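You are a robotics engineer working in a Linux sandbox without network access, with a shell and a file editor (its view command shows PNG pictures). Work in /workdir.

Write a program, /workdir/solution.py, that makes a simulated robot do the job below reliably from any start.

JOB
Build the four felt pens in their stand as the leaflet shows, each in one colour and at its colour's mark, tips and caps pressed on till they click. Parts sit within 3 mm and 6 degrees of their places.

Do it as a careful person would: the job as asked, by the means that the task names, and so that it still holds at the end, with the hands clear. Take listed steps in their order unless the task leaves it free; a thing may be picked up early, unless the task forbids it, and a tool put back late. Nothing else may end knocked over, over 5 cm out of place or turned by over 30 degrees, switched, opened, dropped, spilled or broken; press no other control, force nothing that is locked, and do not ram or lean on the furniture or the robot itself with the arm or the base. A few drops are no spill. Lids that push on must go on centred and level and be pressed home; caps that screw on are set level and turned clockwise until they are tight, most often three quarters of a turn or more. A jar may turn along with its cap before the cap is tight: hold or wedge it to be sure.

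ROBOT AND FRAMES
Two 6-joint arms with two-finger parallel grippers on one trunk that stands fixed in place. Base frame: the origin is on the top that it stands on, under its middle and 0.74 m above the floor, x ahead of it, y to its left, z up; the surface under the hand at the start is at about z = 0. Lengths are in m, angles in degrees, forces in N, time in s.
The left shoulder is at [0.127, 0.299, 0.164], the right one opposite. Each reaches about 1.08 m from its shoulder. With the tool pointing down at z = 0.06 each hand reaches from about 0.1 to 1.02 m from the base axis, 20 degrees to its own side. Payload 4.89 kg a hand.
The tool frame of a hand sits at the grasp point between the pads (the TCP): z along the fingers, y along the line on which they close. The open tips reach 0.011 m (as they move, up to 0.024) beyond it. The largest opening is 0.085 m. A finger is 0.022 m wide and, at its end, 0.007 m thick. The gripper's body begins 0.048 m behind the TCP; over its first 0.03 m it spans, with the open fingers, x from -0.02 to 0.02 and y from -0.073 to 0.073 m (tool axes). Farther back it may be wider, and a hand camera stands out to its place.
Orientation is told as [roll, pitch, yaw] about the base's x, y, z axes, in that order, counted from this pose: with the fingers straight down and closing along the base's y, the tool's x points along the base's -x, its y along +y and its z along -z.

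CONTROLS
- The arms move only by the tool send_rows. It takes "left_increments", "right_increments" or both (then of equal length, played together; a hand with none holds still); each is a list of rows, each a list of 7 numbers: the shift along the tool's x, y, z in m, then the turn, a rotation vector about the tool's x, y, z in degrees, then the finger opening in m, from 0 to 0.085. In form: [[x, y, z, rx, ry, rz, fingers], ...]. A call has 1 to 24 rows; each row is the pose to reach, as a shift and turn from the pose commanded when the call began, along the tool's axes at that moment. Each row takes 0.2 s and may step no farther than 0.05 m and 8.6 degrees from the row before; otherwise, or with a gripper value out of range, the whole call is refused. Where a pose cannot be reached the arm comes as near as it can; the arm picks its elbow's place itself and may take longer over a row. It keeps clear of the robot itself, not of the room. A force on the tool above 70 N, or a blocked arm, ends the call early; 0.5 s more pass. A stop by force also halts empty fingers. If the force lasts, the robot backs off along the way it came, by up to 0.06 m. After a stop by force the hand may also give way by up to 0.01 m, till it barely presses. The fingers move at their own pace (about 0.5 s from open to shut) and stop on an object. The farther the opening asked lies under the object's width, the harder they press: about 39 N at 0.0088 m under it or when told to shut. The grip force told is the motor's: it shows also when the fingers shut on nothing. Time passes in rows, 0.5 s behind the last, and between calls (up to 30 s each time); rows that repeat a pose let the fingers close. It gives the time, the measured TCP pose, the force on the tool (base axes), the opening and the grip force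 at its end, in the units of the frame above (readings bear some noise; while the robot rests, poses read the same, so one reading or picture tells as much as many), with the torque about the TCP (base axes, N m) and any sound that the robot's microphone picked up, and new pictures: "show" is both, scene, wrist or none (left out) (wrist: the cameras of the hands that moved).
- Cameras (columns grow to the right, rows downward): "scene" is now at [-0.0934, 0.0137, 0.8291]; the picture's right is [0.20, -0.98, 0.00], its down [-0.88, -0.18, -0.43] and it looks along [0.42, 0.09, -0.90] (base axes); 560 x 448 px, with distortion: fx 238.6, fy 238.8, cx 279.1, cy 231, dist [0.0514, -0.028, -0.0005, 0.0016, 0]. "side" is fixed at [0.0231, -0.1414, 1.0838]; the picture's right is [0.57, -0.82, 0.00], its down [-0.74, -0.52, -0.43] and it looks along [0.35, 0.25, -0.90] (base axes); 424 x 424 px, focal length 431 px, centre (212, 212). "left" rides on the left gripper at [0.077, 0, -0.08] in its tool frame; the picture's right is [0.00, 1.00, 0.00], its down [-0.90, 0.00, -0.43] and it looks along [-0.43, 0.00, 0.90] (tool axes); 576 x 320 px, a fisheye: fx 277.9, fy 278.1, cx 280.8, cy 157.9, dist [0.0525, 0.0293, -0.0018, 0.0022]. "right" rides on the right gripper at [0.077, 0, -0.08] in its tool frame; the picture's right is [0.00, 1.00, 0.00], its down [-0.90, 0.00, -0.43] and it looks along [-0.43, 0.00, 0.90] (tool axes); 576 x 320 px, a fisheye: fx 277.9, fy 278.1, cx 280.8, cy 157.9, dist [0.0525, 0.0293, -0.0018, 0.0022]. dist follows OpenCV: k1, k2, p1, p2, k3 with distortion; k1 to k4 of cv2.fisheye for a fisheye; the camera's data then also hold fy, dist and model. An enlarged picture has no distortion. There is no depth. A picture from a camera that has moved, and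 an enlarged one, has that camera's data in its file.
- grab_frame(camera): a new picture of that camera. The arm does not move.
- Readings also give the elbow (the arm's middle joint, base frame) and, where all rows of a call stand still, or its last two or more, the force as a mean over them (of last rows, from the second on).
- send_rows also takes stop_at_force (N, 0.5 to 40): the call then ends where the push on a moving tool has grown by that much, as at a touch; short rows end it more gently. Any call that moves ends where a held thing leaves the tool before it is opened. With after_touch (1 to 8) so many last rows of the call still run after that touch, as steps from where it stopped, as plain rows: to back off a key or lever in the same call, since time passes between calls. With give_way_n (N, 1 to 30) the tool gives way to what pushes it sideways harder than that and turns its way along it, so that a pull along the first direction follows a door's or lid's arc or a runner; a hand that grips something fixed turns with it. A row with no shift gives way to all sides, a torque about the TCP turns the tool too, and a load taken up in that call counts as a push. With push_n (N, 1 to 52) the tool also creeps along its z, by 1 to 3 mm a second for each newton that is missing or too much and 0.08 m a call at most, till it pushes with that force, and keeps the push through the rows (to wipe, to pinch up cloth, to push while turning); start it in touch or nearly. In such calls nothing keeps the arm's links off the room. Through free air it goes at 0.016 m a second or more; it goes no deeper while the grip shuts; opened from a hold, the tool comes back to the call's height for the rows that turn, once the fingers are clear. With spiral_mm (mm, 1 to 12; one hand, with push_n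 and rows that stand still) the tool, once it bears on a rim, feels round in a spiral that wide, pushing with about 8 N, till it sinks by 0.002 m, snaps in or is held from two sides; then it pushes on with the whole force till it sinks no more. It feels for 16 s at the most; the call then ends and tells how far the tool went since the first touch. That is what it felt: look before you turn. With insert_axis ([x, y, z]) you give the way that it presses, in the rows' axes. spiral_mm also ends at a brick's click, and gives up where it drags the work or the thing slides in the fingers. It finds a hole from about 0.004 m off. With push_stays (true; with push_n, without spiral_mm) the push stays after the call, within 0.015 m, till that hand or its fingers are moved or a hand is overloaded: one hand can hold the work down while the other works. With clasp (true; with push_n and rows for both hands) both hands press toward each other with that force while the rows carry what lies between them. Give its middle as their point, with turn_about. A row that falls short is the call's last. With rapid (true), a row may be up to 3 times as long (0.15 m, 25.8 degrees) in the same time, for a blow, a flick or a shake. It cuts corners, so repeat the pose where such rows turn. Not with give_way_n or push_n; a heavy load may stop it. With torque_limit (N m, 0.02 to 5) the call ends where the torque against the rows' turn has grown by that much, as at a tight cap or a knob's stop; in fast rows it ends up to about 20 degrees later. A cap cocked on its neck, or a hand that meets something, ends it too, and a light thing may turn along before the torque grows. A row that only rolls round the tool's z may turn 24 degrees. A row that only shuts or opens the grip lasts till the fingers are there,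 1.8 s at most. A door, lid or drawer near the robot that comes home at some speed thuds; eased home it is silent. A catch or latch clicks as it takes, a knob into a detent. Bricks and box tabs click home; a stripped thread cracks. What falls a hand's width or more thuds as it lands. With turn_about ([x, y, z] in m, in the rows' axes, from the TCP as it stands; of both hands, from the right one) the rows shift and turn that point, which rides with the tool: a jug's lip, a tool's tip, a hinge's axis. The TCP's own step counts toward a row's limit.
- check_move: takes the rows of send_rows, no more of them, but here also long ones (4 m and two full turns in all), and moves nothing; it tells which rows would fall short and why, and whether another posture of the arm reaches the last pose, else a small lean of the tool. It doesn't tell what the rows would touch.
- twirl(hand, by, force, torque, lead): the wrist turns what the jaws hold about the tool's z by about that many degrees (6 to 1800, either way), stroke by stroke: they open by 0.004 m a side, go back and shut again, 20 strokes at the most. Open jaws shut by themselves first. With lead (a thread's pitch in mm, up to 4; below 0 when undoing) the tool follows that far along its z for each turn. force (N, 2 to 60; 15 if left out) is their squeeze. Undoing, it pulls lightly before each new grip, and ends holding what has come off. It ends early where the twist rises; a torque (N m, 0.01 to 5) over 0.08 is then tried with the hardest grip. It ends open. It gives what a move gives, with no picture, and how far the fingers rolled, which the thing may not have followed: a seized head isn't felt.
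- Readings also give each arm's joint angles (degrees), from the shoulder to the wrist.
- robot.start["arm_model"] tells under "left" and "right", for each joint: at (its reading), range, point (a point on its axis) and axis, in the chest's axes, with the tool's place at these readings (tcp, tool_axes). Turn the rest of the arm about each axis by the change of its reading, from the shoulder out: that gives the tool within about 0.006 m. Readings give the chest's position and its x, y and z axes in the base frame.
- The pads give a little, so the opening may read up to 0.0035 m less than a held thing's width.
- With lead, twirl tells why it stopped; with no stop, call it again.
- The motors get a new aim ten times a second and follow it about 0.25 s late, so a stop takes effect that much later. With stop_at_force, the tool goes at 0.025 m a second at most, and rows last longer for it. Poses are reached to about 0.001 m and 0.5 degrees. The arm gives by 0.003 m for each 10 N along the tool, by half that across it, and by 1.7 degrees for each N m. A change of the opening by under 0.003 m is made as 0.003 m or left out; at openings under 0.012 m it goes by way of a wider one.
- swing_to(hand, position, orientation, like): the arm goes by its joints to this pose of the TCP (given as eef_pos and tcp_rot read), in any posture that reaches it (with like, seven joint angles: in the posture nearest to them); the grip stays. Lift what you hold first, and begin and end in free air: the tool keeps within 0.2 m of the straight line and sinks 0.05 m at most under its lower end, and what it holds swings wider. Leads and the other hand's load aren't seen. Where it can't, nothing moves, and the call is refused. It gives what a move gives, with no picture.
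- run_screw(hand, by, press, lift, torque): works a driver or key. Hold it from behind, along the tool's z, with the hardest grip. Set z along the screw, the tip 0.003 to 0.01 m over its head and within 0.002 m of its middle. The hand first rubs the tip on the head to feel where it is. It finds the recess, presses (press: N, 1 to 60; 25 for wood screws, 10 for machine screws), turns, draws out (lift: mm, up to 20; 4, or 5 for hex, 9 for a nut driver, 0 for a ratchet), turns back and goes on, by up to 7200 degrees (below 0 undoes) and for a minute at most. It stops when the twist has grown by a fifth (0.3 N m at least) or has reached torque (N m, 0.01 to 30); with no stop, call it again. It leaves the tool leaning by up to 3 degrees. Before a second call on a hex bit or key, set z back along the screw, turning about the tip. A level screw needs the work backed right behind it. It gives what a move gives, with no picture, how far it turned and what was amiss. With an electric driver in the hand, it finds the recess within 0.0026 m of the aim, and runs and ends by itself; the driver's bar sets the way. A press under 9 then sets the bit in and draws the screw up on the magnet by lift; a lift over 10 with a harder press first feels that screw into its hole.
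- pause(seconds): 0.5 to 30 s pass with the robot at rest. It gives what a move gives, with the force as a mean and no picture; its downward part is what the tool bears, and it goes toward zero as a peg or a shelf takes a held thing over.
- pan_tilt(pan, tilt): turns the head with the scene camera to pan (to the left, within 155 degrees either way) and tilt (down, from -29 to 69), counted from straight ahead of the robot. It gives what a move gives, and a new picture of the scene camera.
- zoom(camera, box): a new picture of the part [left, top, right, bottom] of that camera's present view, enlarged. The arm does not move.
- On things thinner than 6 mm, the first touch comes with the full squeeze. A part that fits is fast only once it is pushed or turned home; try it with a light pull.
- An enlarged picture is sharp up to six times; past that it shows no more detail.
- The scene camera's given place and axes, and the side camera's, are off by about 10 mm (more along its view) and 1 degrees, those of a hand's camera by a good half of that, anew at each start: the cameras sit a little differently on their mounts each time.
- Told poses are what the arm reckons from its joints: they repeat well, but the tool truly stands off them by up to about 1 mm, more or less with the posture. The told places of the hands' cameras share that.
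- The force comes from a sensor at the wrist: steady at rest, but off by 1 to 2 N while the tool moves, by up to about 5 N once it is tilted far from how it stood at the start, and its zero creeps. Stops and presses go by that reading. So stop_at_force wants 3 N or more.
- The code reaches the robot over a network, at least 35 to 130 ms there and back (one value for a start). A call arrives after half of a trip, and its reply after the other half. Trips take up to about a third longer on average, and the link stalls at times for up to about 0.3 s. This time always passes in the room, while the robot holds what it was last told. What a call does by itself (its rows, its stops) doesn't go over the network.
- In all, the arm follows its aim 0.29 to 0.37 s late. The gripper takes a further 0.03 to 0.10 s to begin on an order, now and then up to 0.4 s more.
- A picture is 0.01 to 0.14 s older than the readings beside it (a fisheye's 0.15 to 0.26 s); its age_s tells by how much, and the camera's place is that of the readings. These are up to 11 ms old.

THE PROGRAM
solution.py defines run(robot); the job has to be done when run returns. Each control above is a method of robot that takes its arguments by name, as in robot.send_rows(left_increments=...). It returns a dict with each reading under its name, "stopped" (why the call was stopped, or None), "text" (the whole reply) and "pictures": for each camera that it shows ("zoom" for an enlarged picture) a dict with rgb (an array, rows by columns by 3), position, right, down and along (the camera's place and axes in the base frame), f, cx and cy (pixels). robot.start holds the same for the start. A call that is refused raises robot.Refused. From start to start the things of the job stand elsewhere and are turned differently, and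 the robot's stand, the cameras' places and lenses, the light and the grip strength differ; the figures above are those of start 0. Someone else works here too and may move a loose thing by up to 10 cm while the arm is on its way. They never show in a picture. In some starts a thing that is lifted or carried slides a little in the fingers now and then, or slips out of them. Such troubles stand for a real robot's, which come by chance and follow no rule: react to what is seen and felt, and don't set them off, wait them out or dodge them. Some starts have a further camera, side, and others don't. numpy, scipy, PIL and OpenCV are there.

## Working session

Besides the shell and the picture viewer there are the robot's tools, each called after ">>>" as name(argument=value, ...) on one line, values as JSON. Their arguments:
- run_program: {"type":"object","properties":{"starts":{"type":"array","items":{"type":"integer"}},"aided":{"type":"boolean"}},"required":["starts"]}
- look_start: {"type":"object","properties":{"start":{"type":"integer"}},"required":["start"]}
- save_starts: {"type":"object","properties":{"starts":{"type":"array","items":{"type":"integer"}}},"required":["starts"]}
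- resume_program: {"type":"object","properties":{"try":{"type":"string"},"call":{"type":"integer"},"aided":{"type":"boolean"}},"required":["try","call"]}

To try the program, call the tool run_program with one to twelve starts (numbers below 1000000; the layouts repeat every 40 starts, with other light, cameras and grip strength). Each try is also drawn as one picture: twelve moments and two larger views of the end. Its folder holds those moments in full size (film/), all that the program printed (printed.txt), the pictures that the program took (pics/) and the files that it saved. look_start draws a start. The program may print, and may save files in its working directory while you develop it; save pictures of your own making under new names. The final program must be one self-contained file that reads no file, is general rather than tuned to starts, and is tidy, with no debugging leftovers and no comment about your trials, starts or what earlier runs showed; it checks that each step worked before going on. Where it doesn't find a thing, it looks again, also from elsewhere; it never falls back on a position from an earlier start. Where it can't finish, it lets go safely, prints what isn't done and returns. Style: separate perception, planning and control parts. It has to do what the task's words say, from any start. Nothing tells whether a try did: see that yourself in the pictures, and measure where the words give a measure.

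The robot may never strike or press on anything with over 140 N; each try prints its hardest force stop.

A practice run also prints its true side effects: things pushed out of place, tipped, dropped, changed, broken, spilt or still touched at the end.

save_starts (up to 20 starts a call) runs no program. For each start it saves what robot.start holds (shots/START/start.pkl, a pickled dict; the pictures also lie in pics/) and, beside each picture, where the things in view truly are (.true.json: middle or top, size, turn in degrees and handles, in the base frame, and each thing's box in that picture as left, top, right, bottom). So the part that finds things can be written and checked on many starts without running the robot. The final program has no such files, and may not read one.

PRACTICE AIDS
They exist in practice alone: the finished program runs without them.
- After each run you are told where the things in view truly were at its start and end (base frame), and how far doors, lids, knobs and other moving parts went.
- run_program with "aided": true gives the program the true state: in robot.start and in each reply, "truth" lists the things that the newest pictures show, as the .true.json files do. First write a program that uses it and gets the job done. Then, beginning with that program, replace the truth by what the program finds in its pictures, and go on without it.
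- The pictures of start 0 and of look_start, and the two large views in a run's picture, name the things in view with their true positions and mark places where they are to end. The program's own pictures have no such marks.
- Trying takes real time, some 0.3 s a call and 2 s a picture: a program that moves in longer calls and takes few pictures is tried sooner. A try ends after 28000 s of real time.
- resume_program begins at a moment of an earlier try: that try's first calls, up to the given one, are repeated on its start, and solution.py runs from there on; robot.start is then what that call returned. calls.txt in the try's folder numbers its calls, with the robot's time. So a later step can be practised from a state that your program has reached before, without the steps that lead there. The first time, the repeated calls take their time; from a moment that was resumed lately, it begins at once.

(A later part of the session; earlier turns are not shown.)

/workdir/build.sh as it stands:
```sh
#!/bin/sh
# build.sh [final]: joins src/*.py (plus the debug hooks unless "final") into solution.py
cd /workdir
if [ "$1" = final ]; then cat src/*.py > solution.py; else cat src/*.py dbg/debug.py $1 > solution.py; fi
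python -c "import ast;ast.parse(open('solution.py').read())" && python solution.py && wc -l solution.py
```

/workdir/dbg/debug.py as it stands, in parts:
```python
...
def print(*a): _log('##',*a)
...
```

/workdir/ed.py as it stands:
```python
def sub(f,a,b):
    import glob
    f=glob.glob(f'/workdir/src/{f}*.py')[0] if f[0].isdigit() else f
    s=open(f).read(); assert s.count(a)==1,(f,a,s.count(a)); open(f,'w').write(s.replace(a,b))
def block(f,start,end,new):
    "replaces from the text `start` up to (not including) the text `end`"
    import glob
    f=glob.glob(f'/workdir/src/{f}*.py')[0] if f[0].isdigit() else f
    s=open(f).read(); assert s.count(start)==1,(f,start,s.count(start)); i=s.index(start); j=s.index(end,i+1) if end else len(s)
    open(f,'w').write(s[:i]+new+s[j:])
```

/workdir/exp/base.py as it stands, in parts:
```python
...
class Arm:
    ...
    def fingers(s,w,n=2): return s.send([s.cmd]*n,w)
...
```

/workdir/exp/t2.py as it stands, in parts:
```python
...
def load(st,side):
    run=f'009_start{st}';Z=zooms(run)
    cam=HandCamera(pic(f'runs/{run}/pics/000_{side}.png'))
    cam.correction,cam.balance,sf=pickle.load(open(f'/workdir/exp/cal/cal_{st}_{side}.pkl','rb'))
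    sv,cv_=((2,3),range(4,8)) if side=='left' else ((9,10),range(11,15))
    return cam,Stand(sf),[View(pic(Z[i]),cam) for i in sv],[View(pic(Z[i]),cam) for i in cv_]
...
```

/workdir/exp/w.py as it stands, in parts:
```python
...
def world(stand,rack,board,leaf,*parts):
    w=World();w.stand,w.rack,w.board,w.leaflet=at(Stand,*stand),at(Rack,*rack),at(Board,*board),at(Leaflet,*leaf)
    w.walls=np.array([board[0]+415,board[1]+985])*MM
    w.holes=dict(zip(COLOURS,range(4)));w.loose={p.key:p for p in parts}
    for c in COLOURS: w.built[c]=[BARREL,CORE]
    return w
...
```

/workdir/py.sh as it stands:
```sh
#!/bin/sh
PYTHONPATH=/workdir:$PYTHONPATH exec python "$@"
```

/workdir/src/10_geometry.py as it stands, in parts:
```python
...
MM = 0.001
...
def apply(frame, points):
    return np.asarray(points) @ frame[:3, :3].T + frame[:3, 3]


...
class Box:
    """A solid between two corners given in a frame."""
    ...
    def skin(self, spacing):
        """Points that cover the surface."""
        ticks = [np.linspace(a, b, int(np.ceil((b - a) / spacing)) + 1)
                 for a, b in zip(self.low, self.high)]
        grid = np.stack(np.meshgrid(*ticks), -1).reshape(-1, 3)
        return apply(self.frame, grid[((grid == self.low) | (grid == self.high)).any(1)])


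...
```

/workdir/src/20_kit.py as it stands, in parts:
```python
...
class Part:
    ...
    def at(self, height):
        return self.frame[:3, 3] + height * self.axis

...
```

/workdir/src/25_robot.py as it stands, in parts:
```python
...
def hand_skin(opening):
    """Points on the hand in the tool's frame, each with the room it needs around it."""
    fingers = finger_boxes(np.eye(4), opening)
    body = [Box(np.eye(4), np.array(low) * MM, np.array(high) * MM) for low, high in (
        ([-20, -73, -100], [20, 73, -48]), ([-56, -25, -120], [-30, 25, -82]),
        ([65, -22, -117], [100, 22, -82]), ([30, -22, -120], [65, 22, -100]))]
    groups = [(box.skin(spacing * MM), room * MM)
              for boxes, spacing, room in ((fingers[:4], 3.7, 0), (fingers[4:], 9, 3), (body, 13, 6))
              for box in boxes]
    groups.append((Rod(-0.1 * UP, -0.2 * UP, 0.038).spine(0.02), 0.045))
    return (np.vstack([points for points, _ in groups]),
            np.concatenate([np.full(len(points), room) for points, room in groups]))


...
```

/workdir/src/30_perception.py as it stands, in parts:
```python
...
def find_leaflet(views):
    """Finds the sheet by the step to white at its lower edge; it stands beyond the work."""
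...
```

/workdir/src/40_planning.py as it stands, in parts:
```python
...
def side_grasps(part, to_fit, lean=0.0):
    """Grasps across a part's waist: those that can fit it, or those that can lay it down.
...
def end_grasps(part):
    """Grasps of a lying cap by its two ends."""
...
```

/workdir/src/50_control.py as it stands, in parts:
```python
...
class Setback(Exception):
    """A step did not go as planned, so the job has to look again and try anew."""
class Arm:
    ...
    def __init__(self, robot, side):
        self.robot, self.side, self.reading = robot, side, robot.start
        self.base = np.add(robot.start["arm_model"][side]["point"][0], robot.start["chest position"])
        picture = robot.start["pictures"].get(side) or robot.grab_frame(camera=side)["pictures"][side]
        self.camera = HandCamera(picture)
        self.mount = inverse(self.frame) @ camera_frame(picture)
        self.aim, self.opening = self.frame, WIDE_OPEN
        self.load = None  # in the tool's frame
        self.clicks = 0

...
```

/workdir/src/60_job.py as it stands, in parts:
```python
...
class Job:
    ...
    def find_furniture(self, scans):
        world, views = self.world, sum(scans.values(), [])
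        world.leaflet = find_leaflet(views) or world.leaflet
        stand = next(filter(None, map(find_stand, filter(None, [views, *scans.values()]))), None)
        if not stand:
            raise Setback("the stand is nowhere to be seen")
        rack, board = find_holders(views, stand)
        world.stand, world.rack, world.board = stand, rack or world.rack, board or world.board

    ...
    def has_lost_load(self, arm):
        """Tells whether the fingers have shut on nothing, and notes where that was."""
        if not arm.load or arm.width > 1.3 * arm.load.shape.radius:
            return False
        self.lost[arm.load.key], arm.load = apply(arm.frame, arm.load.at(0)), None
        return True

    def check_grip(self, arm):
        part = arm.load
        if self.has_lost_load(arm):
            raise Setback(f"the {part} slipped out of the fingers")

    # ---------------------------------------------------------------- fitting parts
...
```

```bash
cd /workdir && sed -n 1,300p src/30_perception.py
```

```text
# ======================================================================================
# Perception
# ======================================================================================

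TABLE_AREA = np.array([[-0.1, -0.75], [0.72, 0.85]])  # corners of the area that is mapped
MAP_CELL = 2 * MM
LEAST_TRUST, FULL_TRUST = 0.45, 0.82


def camera_frame(picture):
    """Where the robot reckons that a picture was taken from."""
    axes = np.array([picture["right"], picture["down"], picture["along"]]).T
    return pose(Rotation.from_matrix(axes).as_matrix(), picture["position"])


class HandCamera:
    """A wrist camera: its fisheye lens, and how it really sits on its mount."""

    def __init__(self, picture):
        self.focal = np.array([picture["f"], picture.get("fy", picture["f"])])
        self.centre = np.array([picture["cx"], picture["cy"]])
        self.distortion = np.array(picture.get("dist", np.zeros(4)))[:4]
        self.size = np.array(picture["rgb"].shape[1::-1])
        self.correction = np.eye(4)
        self.balance = np.ones(3, np.float32)

    def box_around(self, points):
        """The box to enlarge so as to show these points, given in the camera's axes."""
        off_axis = np.arctan2(norm(points[:, :2]), points[:, 2])[:, None]
        bent = off_axis * (1 + off_axis ** [2, 4, 6, 8] @ self.distortion[:, None])
        pixels = self.centre + self.focal * bent * unit(points[:, :2])
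        middle = np.clip((pixels.min(0) + pixels.max(0)) / 2, 20, self.size - 20)
        half = np.clip(np.ptp(pixels, axis=0).max() / 2, 45, 150)
        half = np.minimum(half, np.minimum(middle, self.size - middle))
        return [int(round(value)) for value in (*(middle - half), *(middle + half))]

    def set_balance(self, views):
        """Takes the colour cast from pictures that show mostly the grey table."""
        pixels = np.vstack([view.raw[::6, ::6].reshape(-1, 3) for view in views]) + 1.0
        tints = pixels / pixels.mean(1, keepdims=True)
        usual = tints[norm(tints - np.median(tints, axis=0)) < 0.15]
        self.balance = (1 / np.median(usual, axis=0)).astype(np.float32)

    def balanced(self, raw):
        """A picture without the cast; a channel at its limit is taken to be the brightest."""
        rgb = raw * self.balance
        return rgb + ramp(raw, 238, 250) * (rgb.max(2, keepdims=True) - rgb)


class View:
    """An enlarged picture of a hand camera; `fingers` are the solids that block its sight."""

    def __init__(self, picture, camera, fingers=()):
        self.picture, self.camera, self.fingers = picture, camera, list(fingers)
        self.raw = np.asarray(picture["rgb"], np.float32)
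        self.rgb = cv2.GaussianBlur(camera.balanced(self.raw), (0, 0), 0.7)
        self.told = camera_frame(picture)
        self.frame = self.told @ camera.correction
        self.eye = self.frame[:3, 3]
        self.focal, self.centre = picture["f"], np.array([picture["cx"], picture["cy"]]) - 0.5
        self.size = np.array(self.raw.shape[1::-1])

    def project(self, points, frame=None):
        inner = local(self.frame if frame is None else frame, points)
        return self.centre + self.focal * inner[..., :2] / np.maximum(inner[..., 2:], MM)

    def rays(self, pixels):
        inner = np.c_[(pixels - self.centre) / self.focal, np.ones(len(pixels))]
        return inner @ self.frame[:3, :3].T

    def pixel_size(self, point):
        return max(local(self.frame, point)[2], 0.02) / self.focal

    def frames(self, points, border=3):
        pixels = self.project(points)
        return ((pixels >= border) & (pixels < self.size - 1 - border)).all(-1)

    def sees(self, points, screens=()):
        seen, solids = self.frames(points), [*self.fingers, *screens]
        if solids and seen.any():
            offsets = np.array([solid.centre for solid in solids]) - self.eye
            ahead = (offsets @ unit(points - self.eye).T).max(1)
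            for solid, aside in zip(solids, norm(offsets) ** 2 - ahead ** 2):
                if aside < solid.extent ** 2:
                    seen &= ~solid.hides(self.eye, points)
        return seen

    def sample(self, image, points):
        """The image's values where a two-dimensional array of points appears."""
        pixels = self.project(points).astype(np.float32)
        return cv2.remap(image, pixels, None, cv2.INTER_LINEAR, borderMode=cv2.BORDER_REPLICATE)

    @cached_property
    def likeness(self):
        """For each material, how much each pixel looks like it, from 0 to 1."""
        hue, saturation, value = cv2.split(cv2.cvtColor(self.rgb, cv2.COLOR_RGB2HSV))

        def tinted(middle, spread, dullest=-1.0):
            off = np.abs((hue - middle + 180) % 360 - 180)
            return (ramp(off, spread + 6, spread) * ramp(saturation, dullest, dullest + 0.15)
                    * ramp(value, 15, 30))

        coloured = tinted(355, 14, 0.3) + tinted(135, 35, 0.08) + tinted(226, 18, 0.25)
        window = int(self.focal * 0.035 / max(self.eye[2], 0.1)) | 1
        dark = ramp(value / (fill_gaps(cv2.blur(value, (5, 5)), window) + 1), 0.75, 0.55)
        yellow = self.rgb[..., :2].mean(2) - self.rgb[..., 2]
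        glare = ramp(self.raw[..., :2].min(2), 240, 250)
        return {"dye": coloured, "plastic": fill_gaps(np.maximum(coloured, dark), window // 5 | 1),
                "wood": np.maximum(ramp(yellow, 12, 28) * tinted(47, 27), 0.8 * glare),
                "paper": self.rgb.min(2) / 255}

    @cached_property
    def shades(self):
        """The picture on a scale on which dark or dull-coloured things stand out as well."""
        return np.dstack([np.sqrt(self.rgb + 10), 3 * self.likeness["dye"]])


def renewed(scans):
    """Each arm's views under its camera's present calibration."""
    return {arm: [View(view.picture, view.camera, view.fingers) for view in views]
            for arm, views in scans.items()}


def fill_gaps(image, width):
    return cv2.morphologyEx(image, cv2.MORPH_CLOSE, np.ones((width, width), np.uint8))


def find_edges(view, points, tangents, reach):
    """Looks across an outline for the picture's edges.

    Returns for each point the direction across, how far that way the edge lies and how clear
    it is, from 0 to 1.
    """
    across = unit(np.cross(points - view.eye, tangents))
    step = max(view.pixel_size(points.mean(0)) / 2, reach / 30)
    count = int(reach / step) + 4
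    offsets = np.arange(-count, count + 1) * step
    lines = points[:, None] + offsets[:, None] * across[:, None]
    colours = sum(view.sample(view.rgb, lines + k * step * tangents[:, None]) for k in (-3, 0, 3))
    shades = np.sqrt(colours / 3 + 10)
    contrast, offsets = norm(shades[:, 4:] - shades[:, :-4]), offsets[3:-3]
    before, here, after = contrast[:, :-2], contrast[:, 1:-1], contrast[:, 2:]
    peaks = (here >= before) & (here > after) & (here > 0.25)
    best = np.argmax(peaks * np.sqrt(here) * np.exp(-0.7 * (offsets / reach) ** 2), axis=1)
    pick = np.arange(len(points)), best
    strength = peaks[pick] * ramp(here[pick], 0.2, 0.7)
    slope = norm(colours[:, 4:] - colours[:, :-4])
    before, here, after = slope[:, :-2][pick], slope[:, 1:-1][pick], slope[:, 2:][pick]
    between = np.clip(0.5 * (after - before) / np.maximum(2 * here - before - after, 1e-3), -1, 1)
    return across, offsets[best] + between * step, strength


def measure_outline(thing, views, reach, screens):
    """For each view that shows a thing: rows of (point, direction across, miss, found, pixel)."""
    for view in views:
        points, tangents = thing.outline(local(thing.frame, view.eye))
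        points, tangents = apply(thing.frame, points), tangents @ thing.frame[:3, :3].T
        seen = view.sees(points, screens)
        if seen.sum() >= 10:
            points, pixel = points[seen], view.pixel_size(points[seen].mean(0))
            edges = find_edges(view, points, tangents[seen], max(reach, 2 * pixel))
            yield np.column_stack([points, *edges, np.full(len(points), pixel)])


def robust_step(slopes, miss, found, pixel, span, stiffness, change):
    """The further change that best explains the misses, with little heed to stray ones."""
    step = np.zeros_like(change)
    for share in (1, 0.5, 0.3, 0.2, 0.2):
        left = (miss - slopes @ step) / np.maximum(share * span, 0.6 * pixel)
        weighted = slopes.T * found / (1 + left ** 2) ** 2 / (1.5 * pixel) ** 2
        step = np.linalg.solve(weighted @ slopes + stiffness, weighted @ miss - stiffness @ change)
    return step


def outline_support(thing, views, screens):
    """The share of a thing's visible outline that lies on edges; each view may be a bit off."""
    borne_out = [np.zeros(1)]
    for rows in measure_outline(thing, views, 0.6 * MM, screens):
        across, (miss, found, pixel) = rows[:, 3:6], rows[:, 6:].T
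        shift = robust_step(across, miss, found, pixel, 0.6 * MM, np.eye(3) / (0.3 * MM) ** 2,
                            np.zeros(3))
        borne_out.append(found * (abs(miss - across @ shift) < np.maximum(0.3 * MM, 0.9 * pixel)))
    return float(np.concatenate(borne_out).mean())


def fit_outline(thing, views, slack, reach=2 * MM, screens=(), about=None):
    """Moves a thing till its outline lies on the edges in the views.

    slack tells how far it may be off: three shifts in mm and three turns in degrees, along
    the axes of the frame `about` (else the base's axes at the thing's middle). Returns the
    moved thing and the support for it, from 0 to 1.
    """
    about = pose(np.eye(3), thing.middle) if about is None else about
    axes, pivot, start = about[:3, :3], about[:3, 3], thing.frame
    stiffness = np.diag((np.array(slack) * np.repeat([MM, DEG], 3)) ** -2.0)
    change = np.zeros(6)
    for span in (reach, *np.geomspace(reach, 0.5 * MM, 4)):
        rows = np.vstack([np.zeros((0, 9)), *measure_outline(thing, views, span, screens)])
        if len(rows) < 20:
            return thing, 0.0
        levers, across = rows[:, :3] - pivot - axes @ change[:3], rows[:, 3:6]
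        slopes = np.c_[across @ axes, np.cross(levers, across) @ axes]
        change += robust_step(slopes, *rows[:, 6:].T, span, stiffness, change)
        frame = shifted(turned(start, turn(axes @ change[3:]), pivot), axes @ change[:3])
        thing = replace(thing, frame=frame)
    return thing, outline_support(thing, views, screens)


def top_map(views, material, height):
    """What the views show of a material on a level plane: (map, seen cells, their points)."""
    rays = [(view.eye, view.rays(view.size * [[0, 0], [0, 1], [1, 0], [1, 1]])) for view in views]
    corners = np.vstack([eye + ray * eye[2] / np.maximum(-ray[:, 2:], 0.1) for eye, ray in rays])
    area = np.clip([corners.min(0)[:2], corners.max(0)[:2]], *TABLE_AREA)
    ticks = [np.arange(low - 0.01, high + 0.01, MAP_CELL) for low, high in area.T]
    x, y = np.meshgrid(*ticks, indexing="ij")
    points = np.stack([x, y, np.full_like(x, height)], -1)
    seen = [view.frames(points) for view in views]
    total = sum(mask * view.sample(view.likeness[material], points)
                for mask, view in zip(seen, views))
    count = sum(seen)
    return (total / np.maximum(count, 1)).astype(np.float32), count > 0, points


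def match_pattern(image, points, pattern, yaws, radius):
    """The best place and yaw of a pattern on a top map, as (frame, contrast)."""
    ticks = np.arange(-int(radius / MAP_CELL), int(radius / MAP_CELL) + 1) * MAP_CELL
    x, y = np.meshgrid(ticks, ticks, indexing="ij")
    best, frame = -np.inf, None
    for yaw in yaws:
        weights = pattern(x * np.cos(yaw) + y * np.sin(yaw), y * np.cos(yaw) - x * np.sin(yaw))
        plus, minus = np.maximum(weights, 0), np.maximum(-weights, 0)
        kernel = (plus / plus.sum() - minus / minus.sum()).astype(np.float32)
        scores = cv2.filter2D(image, -1, kernel, borderType=cv2.BORDER_CONSTANT)
        cell = np.unravel_index(scores.argmax(), scores.shape)
        if scores[cell] > best:
            best, frame = scores[cell], pose(turn(yaw * UP), points[cell] * [1, 1, 0])
    return frame, float(best)


def find_blocks(kind, views, known=()):
    """Searches the views for wooden blocks of a kind, other than the known ones."""
    wood, seen, points = top_map(views, "wood", kind.size[2])
    wood[~seen] = 0.5
    yaws = np.arange(0, 360 if kind is Stand else 180, 4) * DEG
    known = list(known)
    for _ in range(5):
        for block in known:
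            wood[block.solids[0].distance(points * [1, 1, 0]) < 4 * MM] = 0
        frame, contrast = match_pattern(wood - 0.5, points, kind.pattern, yaws, 0.15)
        if contrast < 0.33:
            return
        block = kind(frame)
        known.append(block)
        camera = min(views, key=lambda view: norm(view.eye - block.middle)).camera
        own_views = [view for view in views if view.camera is camera]
        for reach in (8 * MM, 3 * MM):
            block, support = fit_outline(block, own_views, (8, 8, 8, 0.2, 0.2, 4), reach)
        if support * np.mean(np.any([view.frames(block.rim) for view in views], axis=0)) > 0.4:
            yield block


def find_stand(views):
    return next(find_blocks(Stand, views), None)


def find_holders(views, stand):
    """The rack and the board, which look alike but for their height; None if not seen."""
    blocks = sorted(itertools.islice(find_blocks(Board, views, [stand]), 2),
                    key=lambda block: block.middle[2])
    rise, rack = Rack.size[2] - Board.size[2], None
    if len(blocks) == 2 or (blocks and blocks[0].frame[2, 3] > rise / 2):
        rack = Rack(shifted(blocks.pop().frame, -rise * UP))
    return rack, blocks[0] if blocks else None


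def find_leaflet(views):
    """Finds the sheet by the step to white at its lower edge; it stands beyond the work."""
    points = top_map(views, "paper", 0.0)[2]
    edge = np.zeros(points.shape[:2], np.float32)
    for view in views:
        paper, inside = view.likeness["paper"], points + [5 * MM, 0, 0]
        before, beyond = view.sample(paper, points), view.sample(paper, inside)
        step = ramp(beyond / (before + 0.01), 1.05, 1.2) * ramp(beyond / np.median(paper), 0.9, 1.1)
        edge = np.maximum(edge, step * (view.frames(inside) & (points[..., 0] > 0.35)))
    frame, contrast = match_pattern(edge, points, Leaflet.pattern, np.arange(-30, 31) * DEG, 0.26)
    return Leaflet(frame) if contrast > 0.3 else None


def find_walls(view):
    """How far the table reaches ahead and to the left, by the step to the brighter walls."""
    steps, strip = np.arange(0, 0.26, MAP_CELL), np.linspace(-0.18, -0.02, 30)
    walls = NEAREST_WALLS.copy()
    for axis in (0, 1):
        out, along = np.eye(3)[[axis, 1 - axis]]
        points = [*NEAREST_WALLS, 0] + steps[:, None, None] * out + strip[:, None] * along
        brightness = np.median(view.sample(view.rgb, points).sum(2), axis=1) + 1
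        gains = brightness[6:] / brightness[:-6]
        walls[axis] += steps[gains.argmax()] * (gains.max() > 1.05)
    return walls
```

```bash
cd /workdir && sed -n 301,600p src/30_perception.py
```

```text
def read_marks(stand, views):
    """The number of the hole at each colour's mark."""
    spots = stand.marks[:, None] + np.linspace(-10, 10, 5)[:, None] * MM * stand.frame[:3, 0]
    seen = sum((view.sample(view.rgb, spots) * view.frames(spots)[..., None]).sum(1)
               for view in views)
    tints = np.c_[seen / seen.sum(1, keepdims=True), np.zeros(4)]
    return dict(zip(COLOURS, linear_sum_assignment(tints.T, maximize=True)[1]))


def face_board(board, views, parts):
    """Turns the board end for end if what seemed to be its holes are its pegs."""
    def evidence(option):
        brightness = [view.sample(view.likeness["paper"], option.holes[None])[0][
            view.frames(option.holes)] for view in views]
        standing = sum(norm(spots - part.at(0)).min() < 12 * MM for part in parts
                       for shape, spots in ((CAP, option.pegs), (TIP, option.holes))
                       if part.shape is shape and part.upright)
        return standing - np.mean(np.concatenate([[0.5], *brightness]))

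    return max(board, Board(turned(board.frame, turn(np.pi * UP), board.middle)), key=evidence)


def calibrate(camera, views):
    """Finds how a camera sits on its hand from views of the stand taken from several sides.

    Returns the stand, or None if the views do not agree on one place for it.
    """
    sightings = [(view, find_stand([view])) for view in views]
    sightings = [(view, stand) for view, stand in sightings if stand]
    if len(sightings) < max(4, len(views) - 2):
        return None
    spots = np.vstack([Stand.row(Stand.pitch, y) for y in (Stand.hole_y, Stand.mark_y)])
    first = sightings[0][1].frame

    def unpack(values):
        return (pose(turn(values[3:6]), values[:3]),
                first @ pose(turn(values[9:]), values[6:9]))

    def misses(values):
        correction, frame = unpack(values)
        pixels = [view.project(apply(frame, spots), view.told @ correction)
                  - view.project(apply(stand.frame, spots)) for view, stand in sightings]
        on_table = np.r_[frame[2, :2] / (0.1 * DEG), frame[2, 3] / (2 * MM)]
        return np.r_[np.ravel(pixels), values[:3] / 0.015, values[3:6] / (2 * DEG), on_table]

    solution = least_squares(misses, np.zeros(12), x_scale=MM)
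    if np.sqrt(np.mean(solution.fun ** 2)) > 1.2:
        return None
    camera.correction, frame = unpack(solution.x)
    return Stand(frame)


def is_supported(shape, middles, axes, blocks, slack=3 * MM):
    """For many poses of a part: whether it stands on something or lies with both halves on it."""
    heights = np.linspace(0, shape.length, 11)
    under = unit(axes * axes[:, 2:] - UP)[:, None] * shape.radius_at(heights)[:, None]
    belly = middles[:, None] + (heights - shape.length / 2)[:, None] * axes[:, None] + under
    gaps = belly[..., 2] - ground_height(belly, blocks, -2 * MM)
    reach = belly[..., 2] - ground_height(belly, blocks, 3 * MM)
    halves = np.sort([reach[:, :6].min(1), reach[:, 5:].min(1)], axis=0)
    return (gaps.min(1) > -slack) & (np.where(np.abs(axes[:, 2]) > 0.95, *halves) < slack)


def contour_match(shape, middles, axes, view):
    """For many poses of a part: how much of its rough contour lies near edges of the picture."""
    sight = unit(middles - view.eye)
    side = unit(np.cross(sight, axes))
    ahead, steep = np.cross(side, sight), np.abs((sight * axes).sum(1))[:, None]
    flank = np.sqrt(1 - np.minimum(steep ** 2, 1)) * shape.length / 9
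    marks = [(middles + (height - shape.length / 2) * axes + sign * shape.radius_at(height) * side,
              sign * side * flank)
             for height in np.linspace(0.06, 0.9, 9) * shape.length for sign in (-1, 1)]
    for (sign, radius), angle in itertools.product(zip((-1, 1), shape.radii[[2, -3]]),
                                                   np.arange(18, 180, 36) * DEG):
        across, out = np.cos(angle) * side, sign * np.sin(angle) * ahead
        marks.append((middles + sign * shape.length / 2 * axes + radius * (across + steep * out),
                      radius * (steep * across + out)))
    points, normals = (np.stack(half, 1) for half in zip(*marks))
    inner, outer = (points + sign * 1.5 * MM * unit(normals) for sign in (-1, 1))
    contrast = norm(view.sample(view.shades, inner) - view.sample(view.shades, outer))
    evidence = ramp(contrast, 0.5, 3.5) * (0.3 + 0.7 * view.sample(view.likeness["plastic"], inner))
    return (evidence * norm(normals)).sum(1) / norm(normals).sum(1)


def rough_scores(shape, middles, axes, views):
    """How well many poses of a part match the views that show them."""
    spine = middles[:, None] + np.linspace(-0.35, 0.2, 4)[:, None] * shape.length * axes[:, None]
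    total, count = np.zeros(len(middles)), np.full(len(middles), 0.1)
    for view in views:
        shown = view.frames(spine).all(1) & view.sees(middles)
        filled = shown & (view.sample(view.likeness["plastic"], spine).mean(1) > 0.7)
        if filled.any():
            total[filled] += contour_match(shape, middles[filled], axes[filled], view)
        count += shown
    return total / count


def loose_guesses(shape, views, blocks):
    """Distinct poses of parts of this shape outside their holders, the most promising first."""
    level = heading(np.arange(0, 360, 10) * DEG)
    leaning = np.vstack([unit(level + slope * UP) for slope in (-0.58, 0.58)])
    tops = (0, *(block.size[2] for block in blocks))
    rests = [(top + shape.radius, level) for top in tops]
    standing = np.array([UP, -UP])[shape.radii[[1, -2]] > 0.04 * shape.length]
    rests += [(top + shape.length / 2, standing) for top in tops if len(standing)]
    rests.append((0.02, leaning))
    found = [np.zeros((0, 7))]
    for height, directions in rests:
        plastic, _, points = top_map(views, "plastic", height)
        cells = points[cv2.erode(plastic, np.ones((2, 2), np.uint8)) > 0.7]
        cells = cells[(height - ground_height(cells, blocks, 4 * MM) < shape.length / 2 + MM)
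                      & (height > ground_height(cells, blocks, -4 * MM))]
        for batch in np.array_split(cells, len(cells) // 400 + 1):
            middles = np.repeat(batch, len(directions), axis=0)
            axes = np.tile(directions, (len(batch), 1))
            keep = is_supported(shape, middles, axes, blocks)
            if keep.any():
                scores = rough_scores(shape, middles[keep], axes[keep], views)
                found.append(np.c_[scores, middles[keep], axes[keep]][scores > 0.4])
    return best_poses(shape, np.vstack(found), 0.4 * shape.length, 120 * DEG)


def best_poses(shape, poses, spacing, spread):
    """Parts from rows of (score, middle, axis), best first, each well apart from better ones."""
    while len(poses):
        middle, axis = poses[poses[:, 0].argmax(), 1:].reshape(2, 3)
        yield Part(shape, "", pose(swing(UP, axis), middle - axis * shape.length / 2))
        apart = (norm(poses[:, 1:4] - middle) > spacing) | (poses[:, 4:] @ axis < np.cos(spread))
        poses = poses[apart]


def surface_samples(part, views, screens):
    """The colour and likeness to plastic where a part faces the cameras; its flanks mirror."""
    points, normals = part.shape.surface
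    points, normals = apply(part.frame, points), normals @ part.frame[:3, :3].T
    samples = [np.zeros((0, 5))]
    for view in views:
        facing = (unit(view.eye - points) * normals).sum(1)
        values = [view.sample(image, points[None])[0]
                  for image in (view.rgb, view.likeness["plastic"])]
        shown = (facing > 0.3) & view.sees(points, screens)
        samples.append(np.column_stack([facing, *values])[shown])
    samples = np.vstack(samples)
    samples = samples[np.argsort(-samples[:, 0])]
    samples = samples[:max(len(samples) // 3, np.count_nonzero(samples[:, 0] > 0.6))]
    return samples[:, 1:4], samples[:, 4]


def read_colour(part, views, screens):
    """The name of a part's colour, and how much its surface looks like such a part's, 0 to 1."""
    rgb, plastic = surface_samples(part, views, screens)
    if len(rgb) < 8:
        return "", 0.0
    red, green, blue = np.median(rgb.T / (rgb.sum(1) + 1), axis=1)
    leads = {"red": red - green - 0.17, "green": green - (red + blue) / 2 - 0.033,
             "blue": blue - max(red, green) - 0.055, "black": 0, "": min(red, green) - blue - 0.085}
    colour = max(leads, key=leads.get)
    white = band_brightness(part, views, screens) / (np.median(rgb.min(1)) + 1)
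    return colour, bool(colour) * ramp(plastic.mean(), 0.2, 0.7) * (1 + ramp(white, 1.15, 1.5)) / 2


def band_brightness(part, views, screens):
    """How bright a part's white band appears; infinite if no view faces one."""
    normals = heading(np.arange(0, 360, 15) * DEG) @ part.frame[:3, :3].T
    values = []
    for view, band in itertools.product(views, part.shape.bands):
        points = part.at(band.mean()) + part.shape.radius_at(band.mean()) * normals
        facing = (unit(view.eye - points) * normals).sum(1) > min(2.6 * MM / np.ptp(band), 0.85)
        points = points[facing & view.sees(points, screens)]
        if len(points):
            rings = points + np.linspace(-MM, MM, 5)[:, None, None] * part.axis
            values.extend(view.sample(view.rgb, rings).min(2).max(0))
    return np.median(values) if values else np.inf


def refine_part(part, views, blocks, reach=2 * MM):
    """Fits a resting part to the views; returns it, coloured, and a trust from 0 to 1."""
    screens = [block.solids[0] for block in blocks]
    if part.upright:
        slack = (3, 3, 1, 1, 1, 1)
    else:
        slack = (3, 3, 2, 8, 8, 8) if len(views) > 1 else (3, 3, 0.3, 1, 1, 8)
    part, support = fit_outline(part, views, slack, reach, screens)
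    colour, look = read_colour(part, views, screens)
    if part.upright:
        likely = any(slot.shape is part.shape and slot.is_under(part.middle)
                     for block in blocks for slot in block.slots)
    else:
        likely = is_supported(part.shape, part.middle[None], part.axis[None], blocks)[0]
    return replace(part, colour=colour), float(support * look * (1 if likely else 0.8))


def polish(part, trust, views, blocks):
    """Fits a doubtful part anew from poses around it, as its shadow may have misled the fit."""
    best = part, trust
    if trust < FULL_TRUST and not part.upright:
        shifts = np.array(list(itertools.product(range(-6, 7), range(-6, 7), [0]))) * MM
        spun = [turn(angle * DEG * UP) @ part.axis for angle in range(-15, 16, 5)]
        middles = np.repeat(part.middle + shifts, len(spun), axis=0)
        axes = np.tile(spun, (len(shifts), 1))
        poses = np.c_[rough_scores(part.shape, middles, axes, views), middles, axes]
        for guess in itertools.islice(best_poses(part.shape, poses, 2.1 * MM, 12 * DEG), 6):
            best = max(best, refine_part(guess, views, blocks), key=lambda sighting: sighting[1])
    return best


def fit_held(part, view, tool):
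    """Finds a part in the fingers, where it may have slid; returns it and the trust in that."""
    about = pose(tool[:3, :3], apply(tool, 0.018 * UP))
    best = part, 0.0
    for x, z, tilt in sorted(itertools.product((0, -4, 4), (0, 4, -4, 8, 12), (0, -10, 10)),
                             key=lambda slide: norm(np.array(slide) * [2, 1, 0.6])):
        frame = turned(part.frame, turn(tilt * DEG * tool[:3, 1]), about[:3, 3])
        guess = replace(part, frame=shifted(frame, tool[:3, :3] @ [x, 0, z] * MM))
        found, support = fit_outline(guess, [view], (1, 1, 2, 0.7, 3, 0.7), 2.5 * MM, about=about)
        if support > best[1] + 0.05:
            best = found, support
        if support > 0.7:
            break
    return best


def find_clip(cap, view):
    """The direction of an upright cap's clip, seen from straight above, or None.

    The clip shows as two flanks that mirror each other, and an outer end.
    """
    angles = np.arange(360) * DEG

    def ring(*shares):
        radii = CAP.radius + CAP.clip * np.array(shares)[:, None, None]
        return view.sample(view.shades, cap.at(0.88 * CAP.length) + radii * heading(angles)).mean(0)

    inner, outer = ring(0.35, 0.5, 0.65, 0.8), ring(1.3, 1.5)
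    slope = np.roll(inner, -2, axis=0) - np.roll(inner, 2, axis=0)
    flanks = -sum(np.roll(slope, k, axis=0) * np.roll(slope, -k, axis=0) for k in range(7, 14))
    end = norm(np.mean([np.roll(inner - outer, k, axis=0) for k in range(-8, 9)], axis=0))
    scores = np.cbrt(flanks.sum(1) * end)
    return angles[scores.argmax()] if scores.max() > 2.5 else None


def find_parts(shapes, views, blocks, known=()):
    """Searches the views for parts that lie about or stand in a holder, the surest first.

    `known` are solids of things that are not to be taken for such parts.
    """
    sightings = []

    def try_out(guesses, count):
        taken = [*known, *(solid for part, trust in sightings if trust > FULL_TRUST
                           for solid in part.solids)]
        for guess in itertools.islice((each for each in guesses if all(
                solid.distance(each.middle) > 0 for solid in taken)), count):
            part, trust = refine_part(guess, views, blocks)
            if 0.7 * LEAST_TRUST < trust < FULL_TRUST:
                part, trust = max((part, trust), refine_part(part, views, blocks, 3.5 * MM),
                                  key=lambda sighting: sighting[1])
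            sightings.append((part, trust))
            taken += part.solids if trust > FULL_TRUST else []

    try_out([part for block in blocks for part in block.slots if part.shape in shapes], None)
    for shape in sorted(shapes, key=lambda each: -each.radius):
        try_out(loose_guesses(shape, views, blocks), 20)
    return distinct([polish(part, trust, views, blocks)
                     for part, trust in distinct(sightings, 0.45 * LEAST_TRUST)], LEAST_TRUST)


def distinct(sightings, least_trust):
    """Those sightings, the surest first, that are trusted enough and overlap no surer one."""
    kept = []
    for part, trust in sorted(sightings, key=lambda sighting: -sighting[1]):
        if trust > least_trust and not any(part.overlaps(other) for other, _ in kept):
            kept.append((part, trust))
    return kept
```

```bash
cd /workdir && ./build.sh final && awk 'length>100{print FILENAME": "FNR": "$0}' src/*.py; python - <<'EOF'
import ast,re
src=open('/workdir/solution.py').read();t=ast.parse(src)
names=set()
for n in ast.walk(t):
    if isinstance(n,(ast.FunctionDef,ast.ClassDef)): names.add(n.name)
    if isinstance(n,ast.Name) and isinstance(n.ctx,ast.Store): names.add(n.id)
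    if isinstance(n,ast.Attribute) and isinstance(n.ctx,ast.Store): names.add(n.attr)
print([n for n in names if len(re.findall(r'\b'+n+r'\b',src))<2])
for f in ast.walk(t):
    if isinstance(f,ast.FunctionDef):
        loads={n.id for n in ast.walk(f) if isinstance(n,ast.Name) and isinstance(n.ctx,ast.Load)}
        st={n.id for n in ast.walk(f) if isinstance(n,ast.Name) and isinstance(n.ctx,ast.Store)}|{a.arg for a in f.args.args}
        u=st-loads-{'_','self','cls'}
        if u: print(f.name,u)
EOF
python -m pyflakes solution.py 2>&1 | head; grep -n "stop:" runs/024_start{19,27}/log.txt runs/023_start26/log.txt | grep -v "force on the tool changed" | cut -c1-220
```

```text
2343 solution.py
src/20_kit.py: 320:         return np.where(outside < 0, 1.0, -1.0 * (outside < 20 * MM) * (1 + 8 * (x > -5 * MM))) * (x < 0)
src/25_robot.py: 32:     return [Box(frame, np.array([-x, sign * near, front]) * MM, np.array([x, sign * far, back]) * MM)
src/25_robot.py: 44:               for boxes, spacing, room in ((fingers[:4], 3.7, 0), (fingers[4:], 9, 3), (body, 13, 6))
src/40_planning.py: 12: TWIST_LIMITS = np.array([150, 90, 45, 20]) * DEG  # a cap is turned by the most that there is room for
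src/40_planning.py: 269:     """A part's frame in the tool, with its foot where it meets the pads, and the pads' length on it.
src/40_planning.py: 324:     return [grasp for lean in leans for grasp in side_grasps(part, False, lean)] + [*end_grasps(part)]
src/50_control.py: 20:         self.base = np.add(robot.start["arm_model"][side]["point"][0], robot.start["chest position"])
src/50_control.py: 21:         picture = robot.start["pictures"].get(side) or robot.grab_frame(camera=side)["pictures"][side]
['run', '__str__']
outline {'eye'}
outline {'eye'}
python3.13: No module named pyflakes
runs/024_start19/log.txt:170:1192s c734 z83   stop: stopped in row 16 (right hand): the held thing left the tool; the commanded pose is now the measured one
runs/024_start27/log.txt:9:216s c120 z22   stop: stopped in row 17 (left hand): the held thing left the tool; the commanded pose is now the measured one
runs/023_start26/log.txt:99:786s c441 z55   stop: stopped in row 14 (right hand): the held thing left the tool; the commanded pose is now the measured one
```

```bash
cd /workdir && cat > /tmp/e.py <<'EOF'
from ed import *
sub('20','''        return np.where(outside < 0, 1.0, -1.0 * (outside < 20 * MM) * (1 + 8 * (x > -5 * MM))) * (x < 0)
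''','''        table = (outside < 20 * MM) * (1 + 8 * (x > -5 * MM))
        return np.where(outside < 0, 1.0, -table) * (x < 0)
''')
sub('25','''    return [Box(frame, np.array([-x, sign * near, front]) * MM, np.array([x, sign * far, back]) * MM)
''','''    return [Box(frame, *np.array([[-x, sign * near, front], [x, sign * far, back]]) * MM)
''')
sub('25','''    groups = [(box.skin(spacing * MM), room * MM)
              for boxes, spacing, room in ((fingers[:4], 3.7, 0), (fingers[4:], 9, 3), (body, 13, 6))
              for box in boxes]
''','''    sections = (fingers[:4], 3.7, 0), (fingers[4:], 9, 3), (body, 13, 6)
    groups = [(box.skin(spacing * MM), room * MM)
              for boxes, spacing, room in sections for box in boxes]
''')
sub('40','''  # a cap is turned by the most that there is room for''','''  # the less room, the less a cap is turned at once''')
sub('40','''"""A part's frame in the tool, with its foot where it meets the pads, and the pads' length on it.''','''"""A part's frame in the tool, its foot where it meets the pads, and the pads' length on it.''')
sub('40','''    return [grasp for lean in leans for grasp in side_grasps(part, False, lean)] + [*end_grasps(part)]
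''','''    grasps = [grasp for lean in leans for grasp in side_grasps(part, False, lean)]
    return [*grasps, *end_grasps(part)]
''')
sub('50','''        self.robot, self.side, self.reading = robot, side, robot.start
        self.base = np.add(robot.start["arm_model"][side]["point"][0], robot.start["chest position"])
        picture = robot.start["pictures"].get(side) or robot.grab_frame(camera=side)["pictures"][side]
''','''        start = robot.start
        self.robot, self.side, self.reading = robot, side, start
        self.base = np.add(start["arm_model"][side]["point"][0], start["chest position"])
        picture = start["pictures"].get(side) or robot.grab_frame(camera=side)["pictures"][side]
''')
sub('60','''        world.leaflet = find_leaflet(views) or world.leaflet
''','''        if not views:
            raise Setback("neither hand can get over the table")
        world.leaflet = find_leaflet(views) or world.leaflet
''')
sub('60','''        self.lost[arm.load.key], arm.load = apply(arm.frame, arm.load.at(0)), None
        return True

    def check_grip(self, arm):
        part = arm.load
        if self.has_lost_load(arm):
            raise Setback(f"the {part} slipped out of the fingers")
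''','''        print(f"The {arm.load} slipped out of the fingers.")
        self.lost[arm.load.key], arm.load = apply(arm.frame, arm.load.at(0)), None
        return True

    def check_grip(self, arm):
        if self.has_lost_load(arm):
            raise Setback("the hand is empty")
''')
EOF
./py.sh /tmp/e.py; awk 'length>100{print FILENAME": "FNR": "$0}' src/*.py; ./build.sh; df -h /workdir | tail -1; free -m
```

```text
2419 solution.py
/dev/vda        252G  5.3G   76G   7% /
               total        used        free      shared  buff/cache   available
Mem:            3984         419        3481          13         325        3565
Swap:              0           0           0
```

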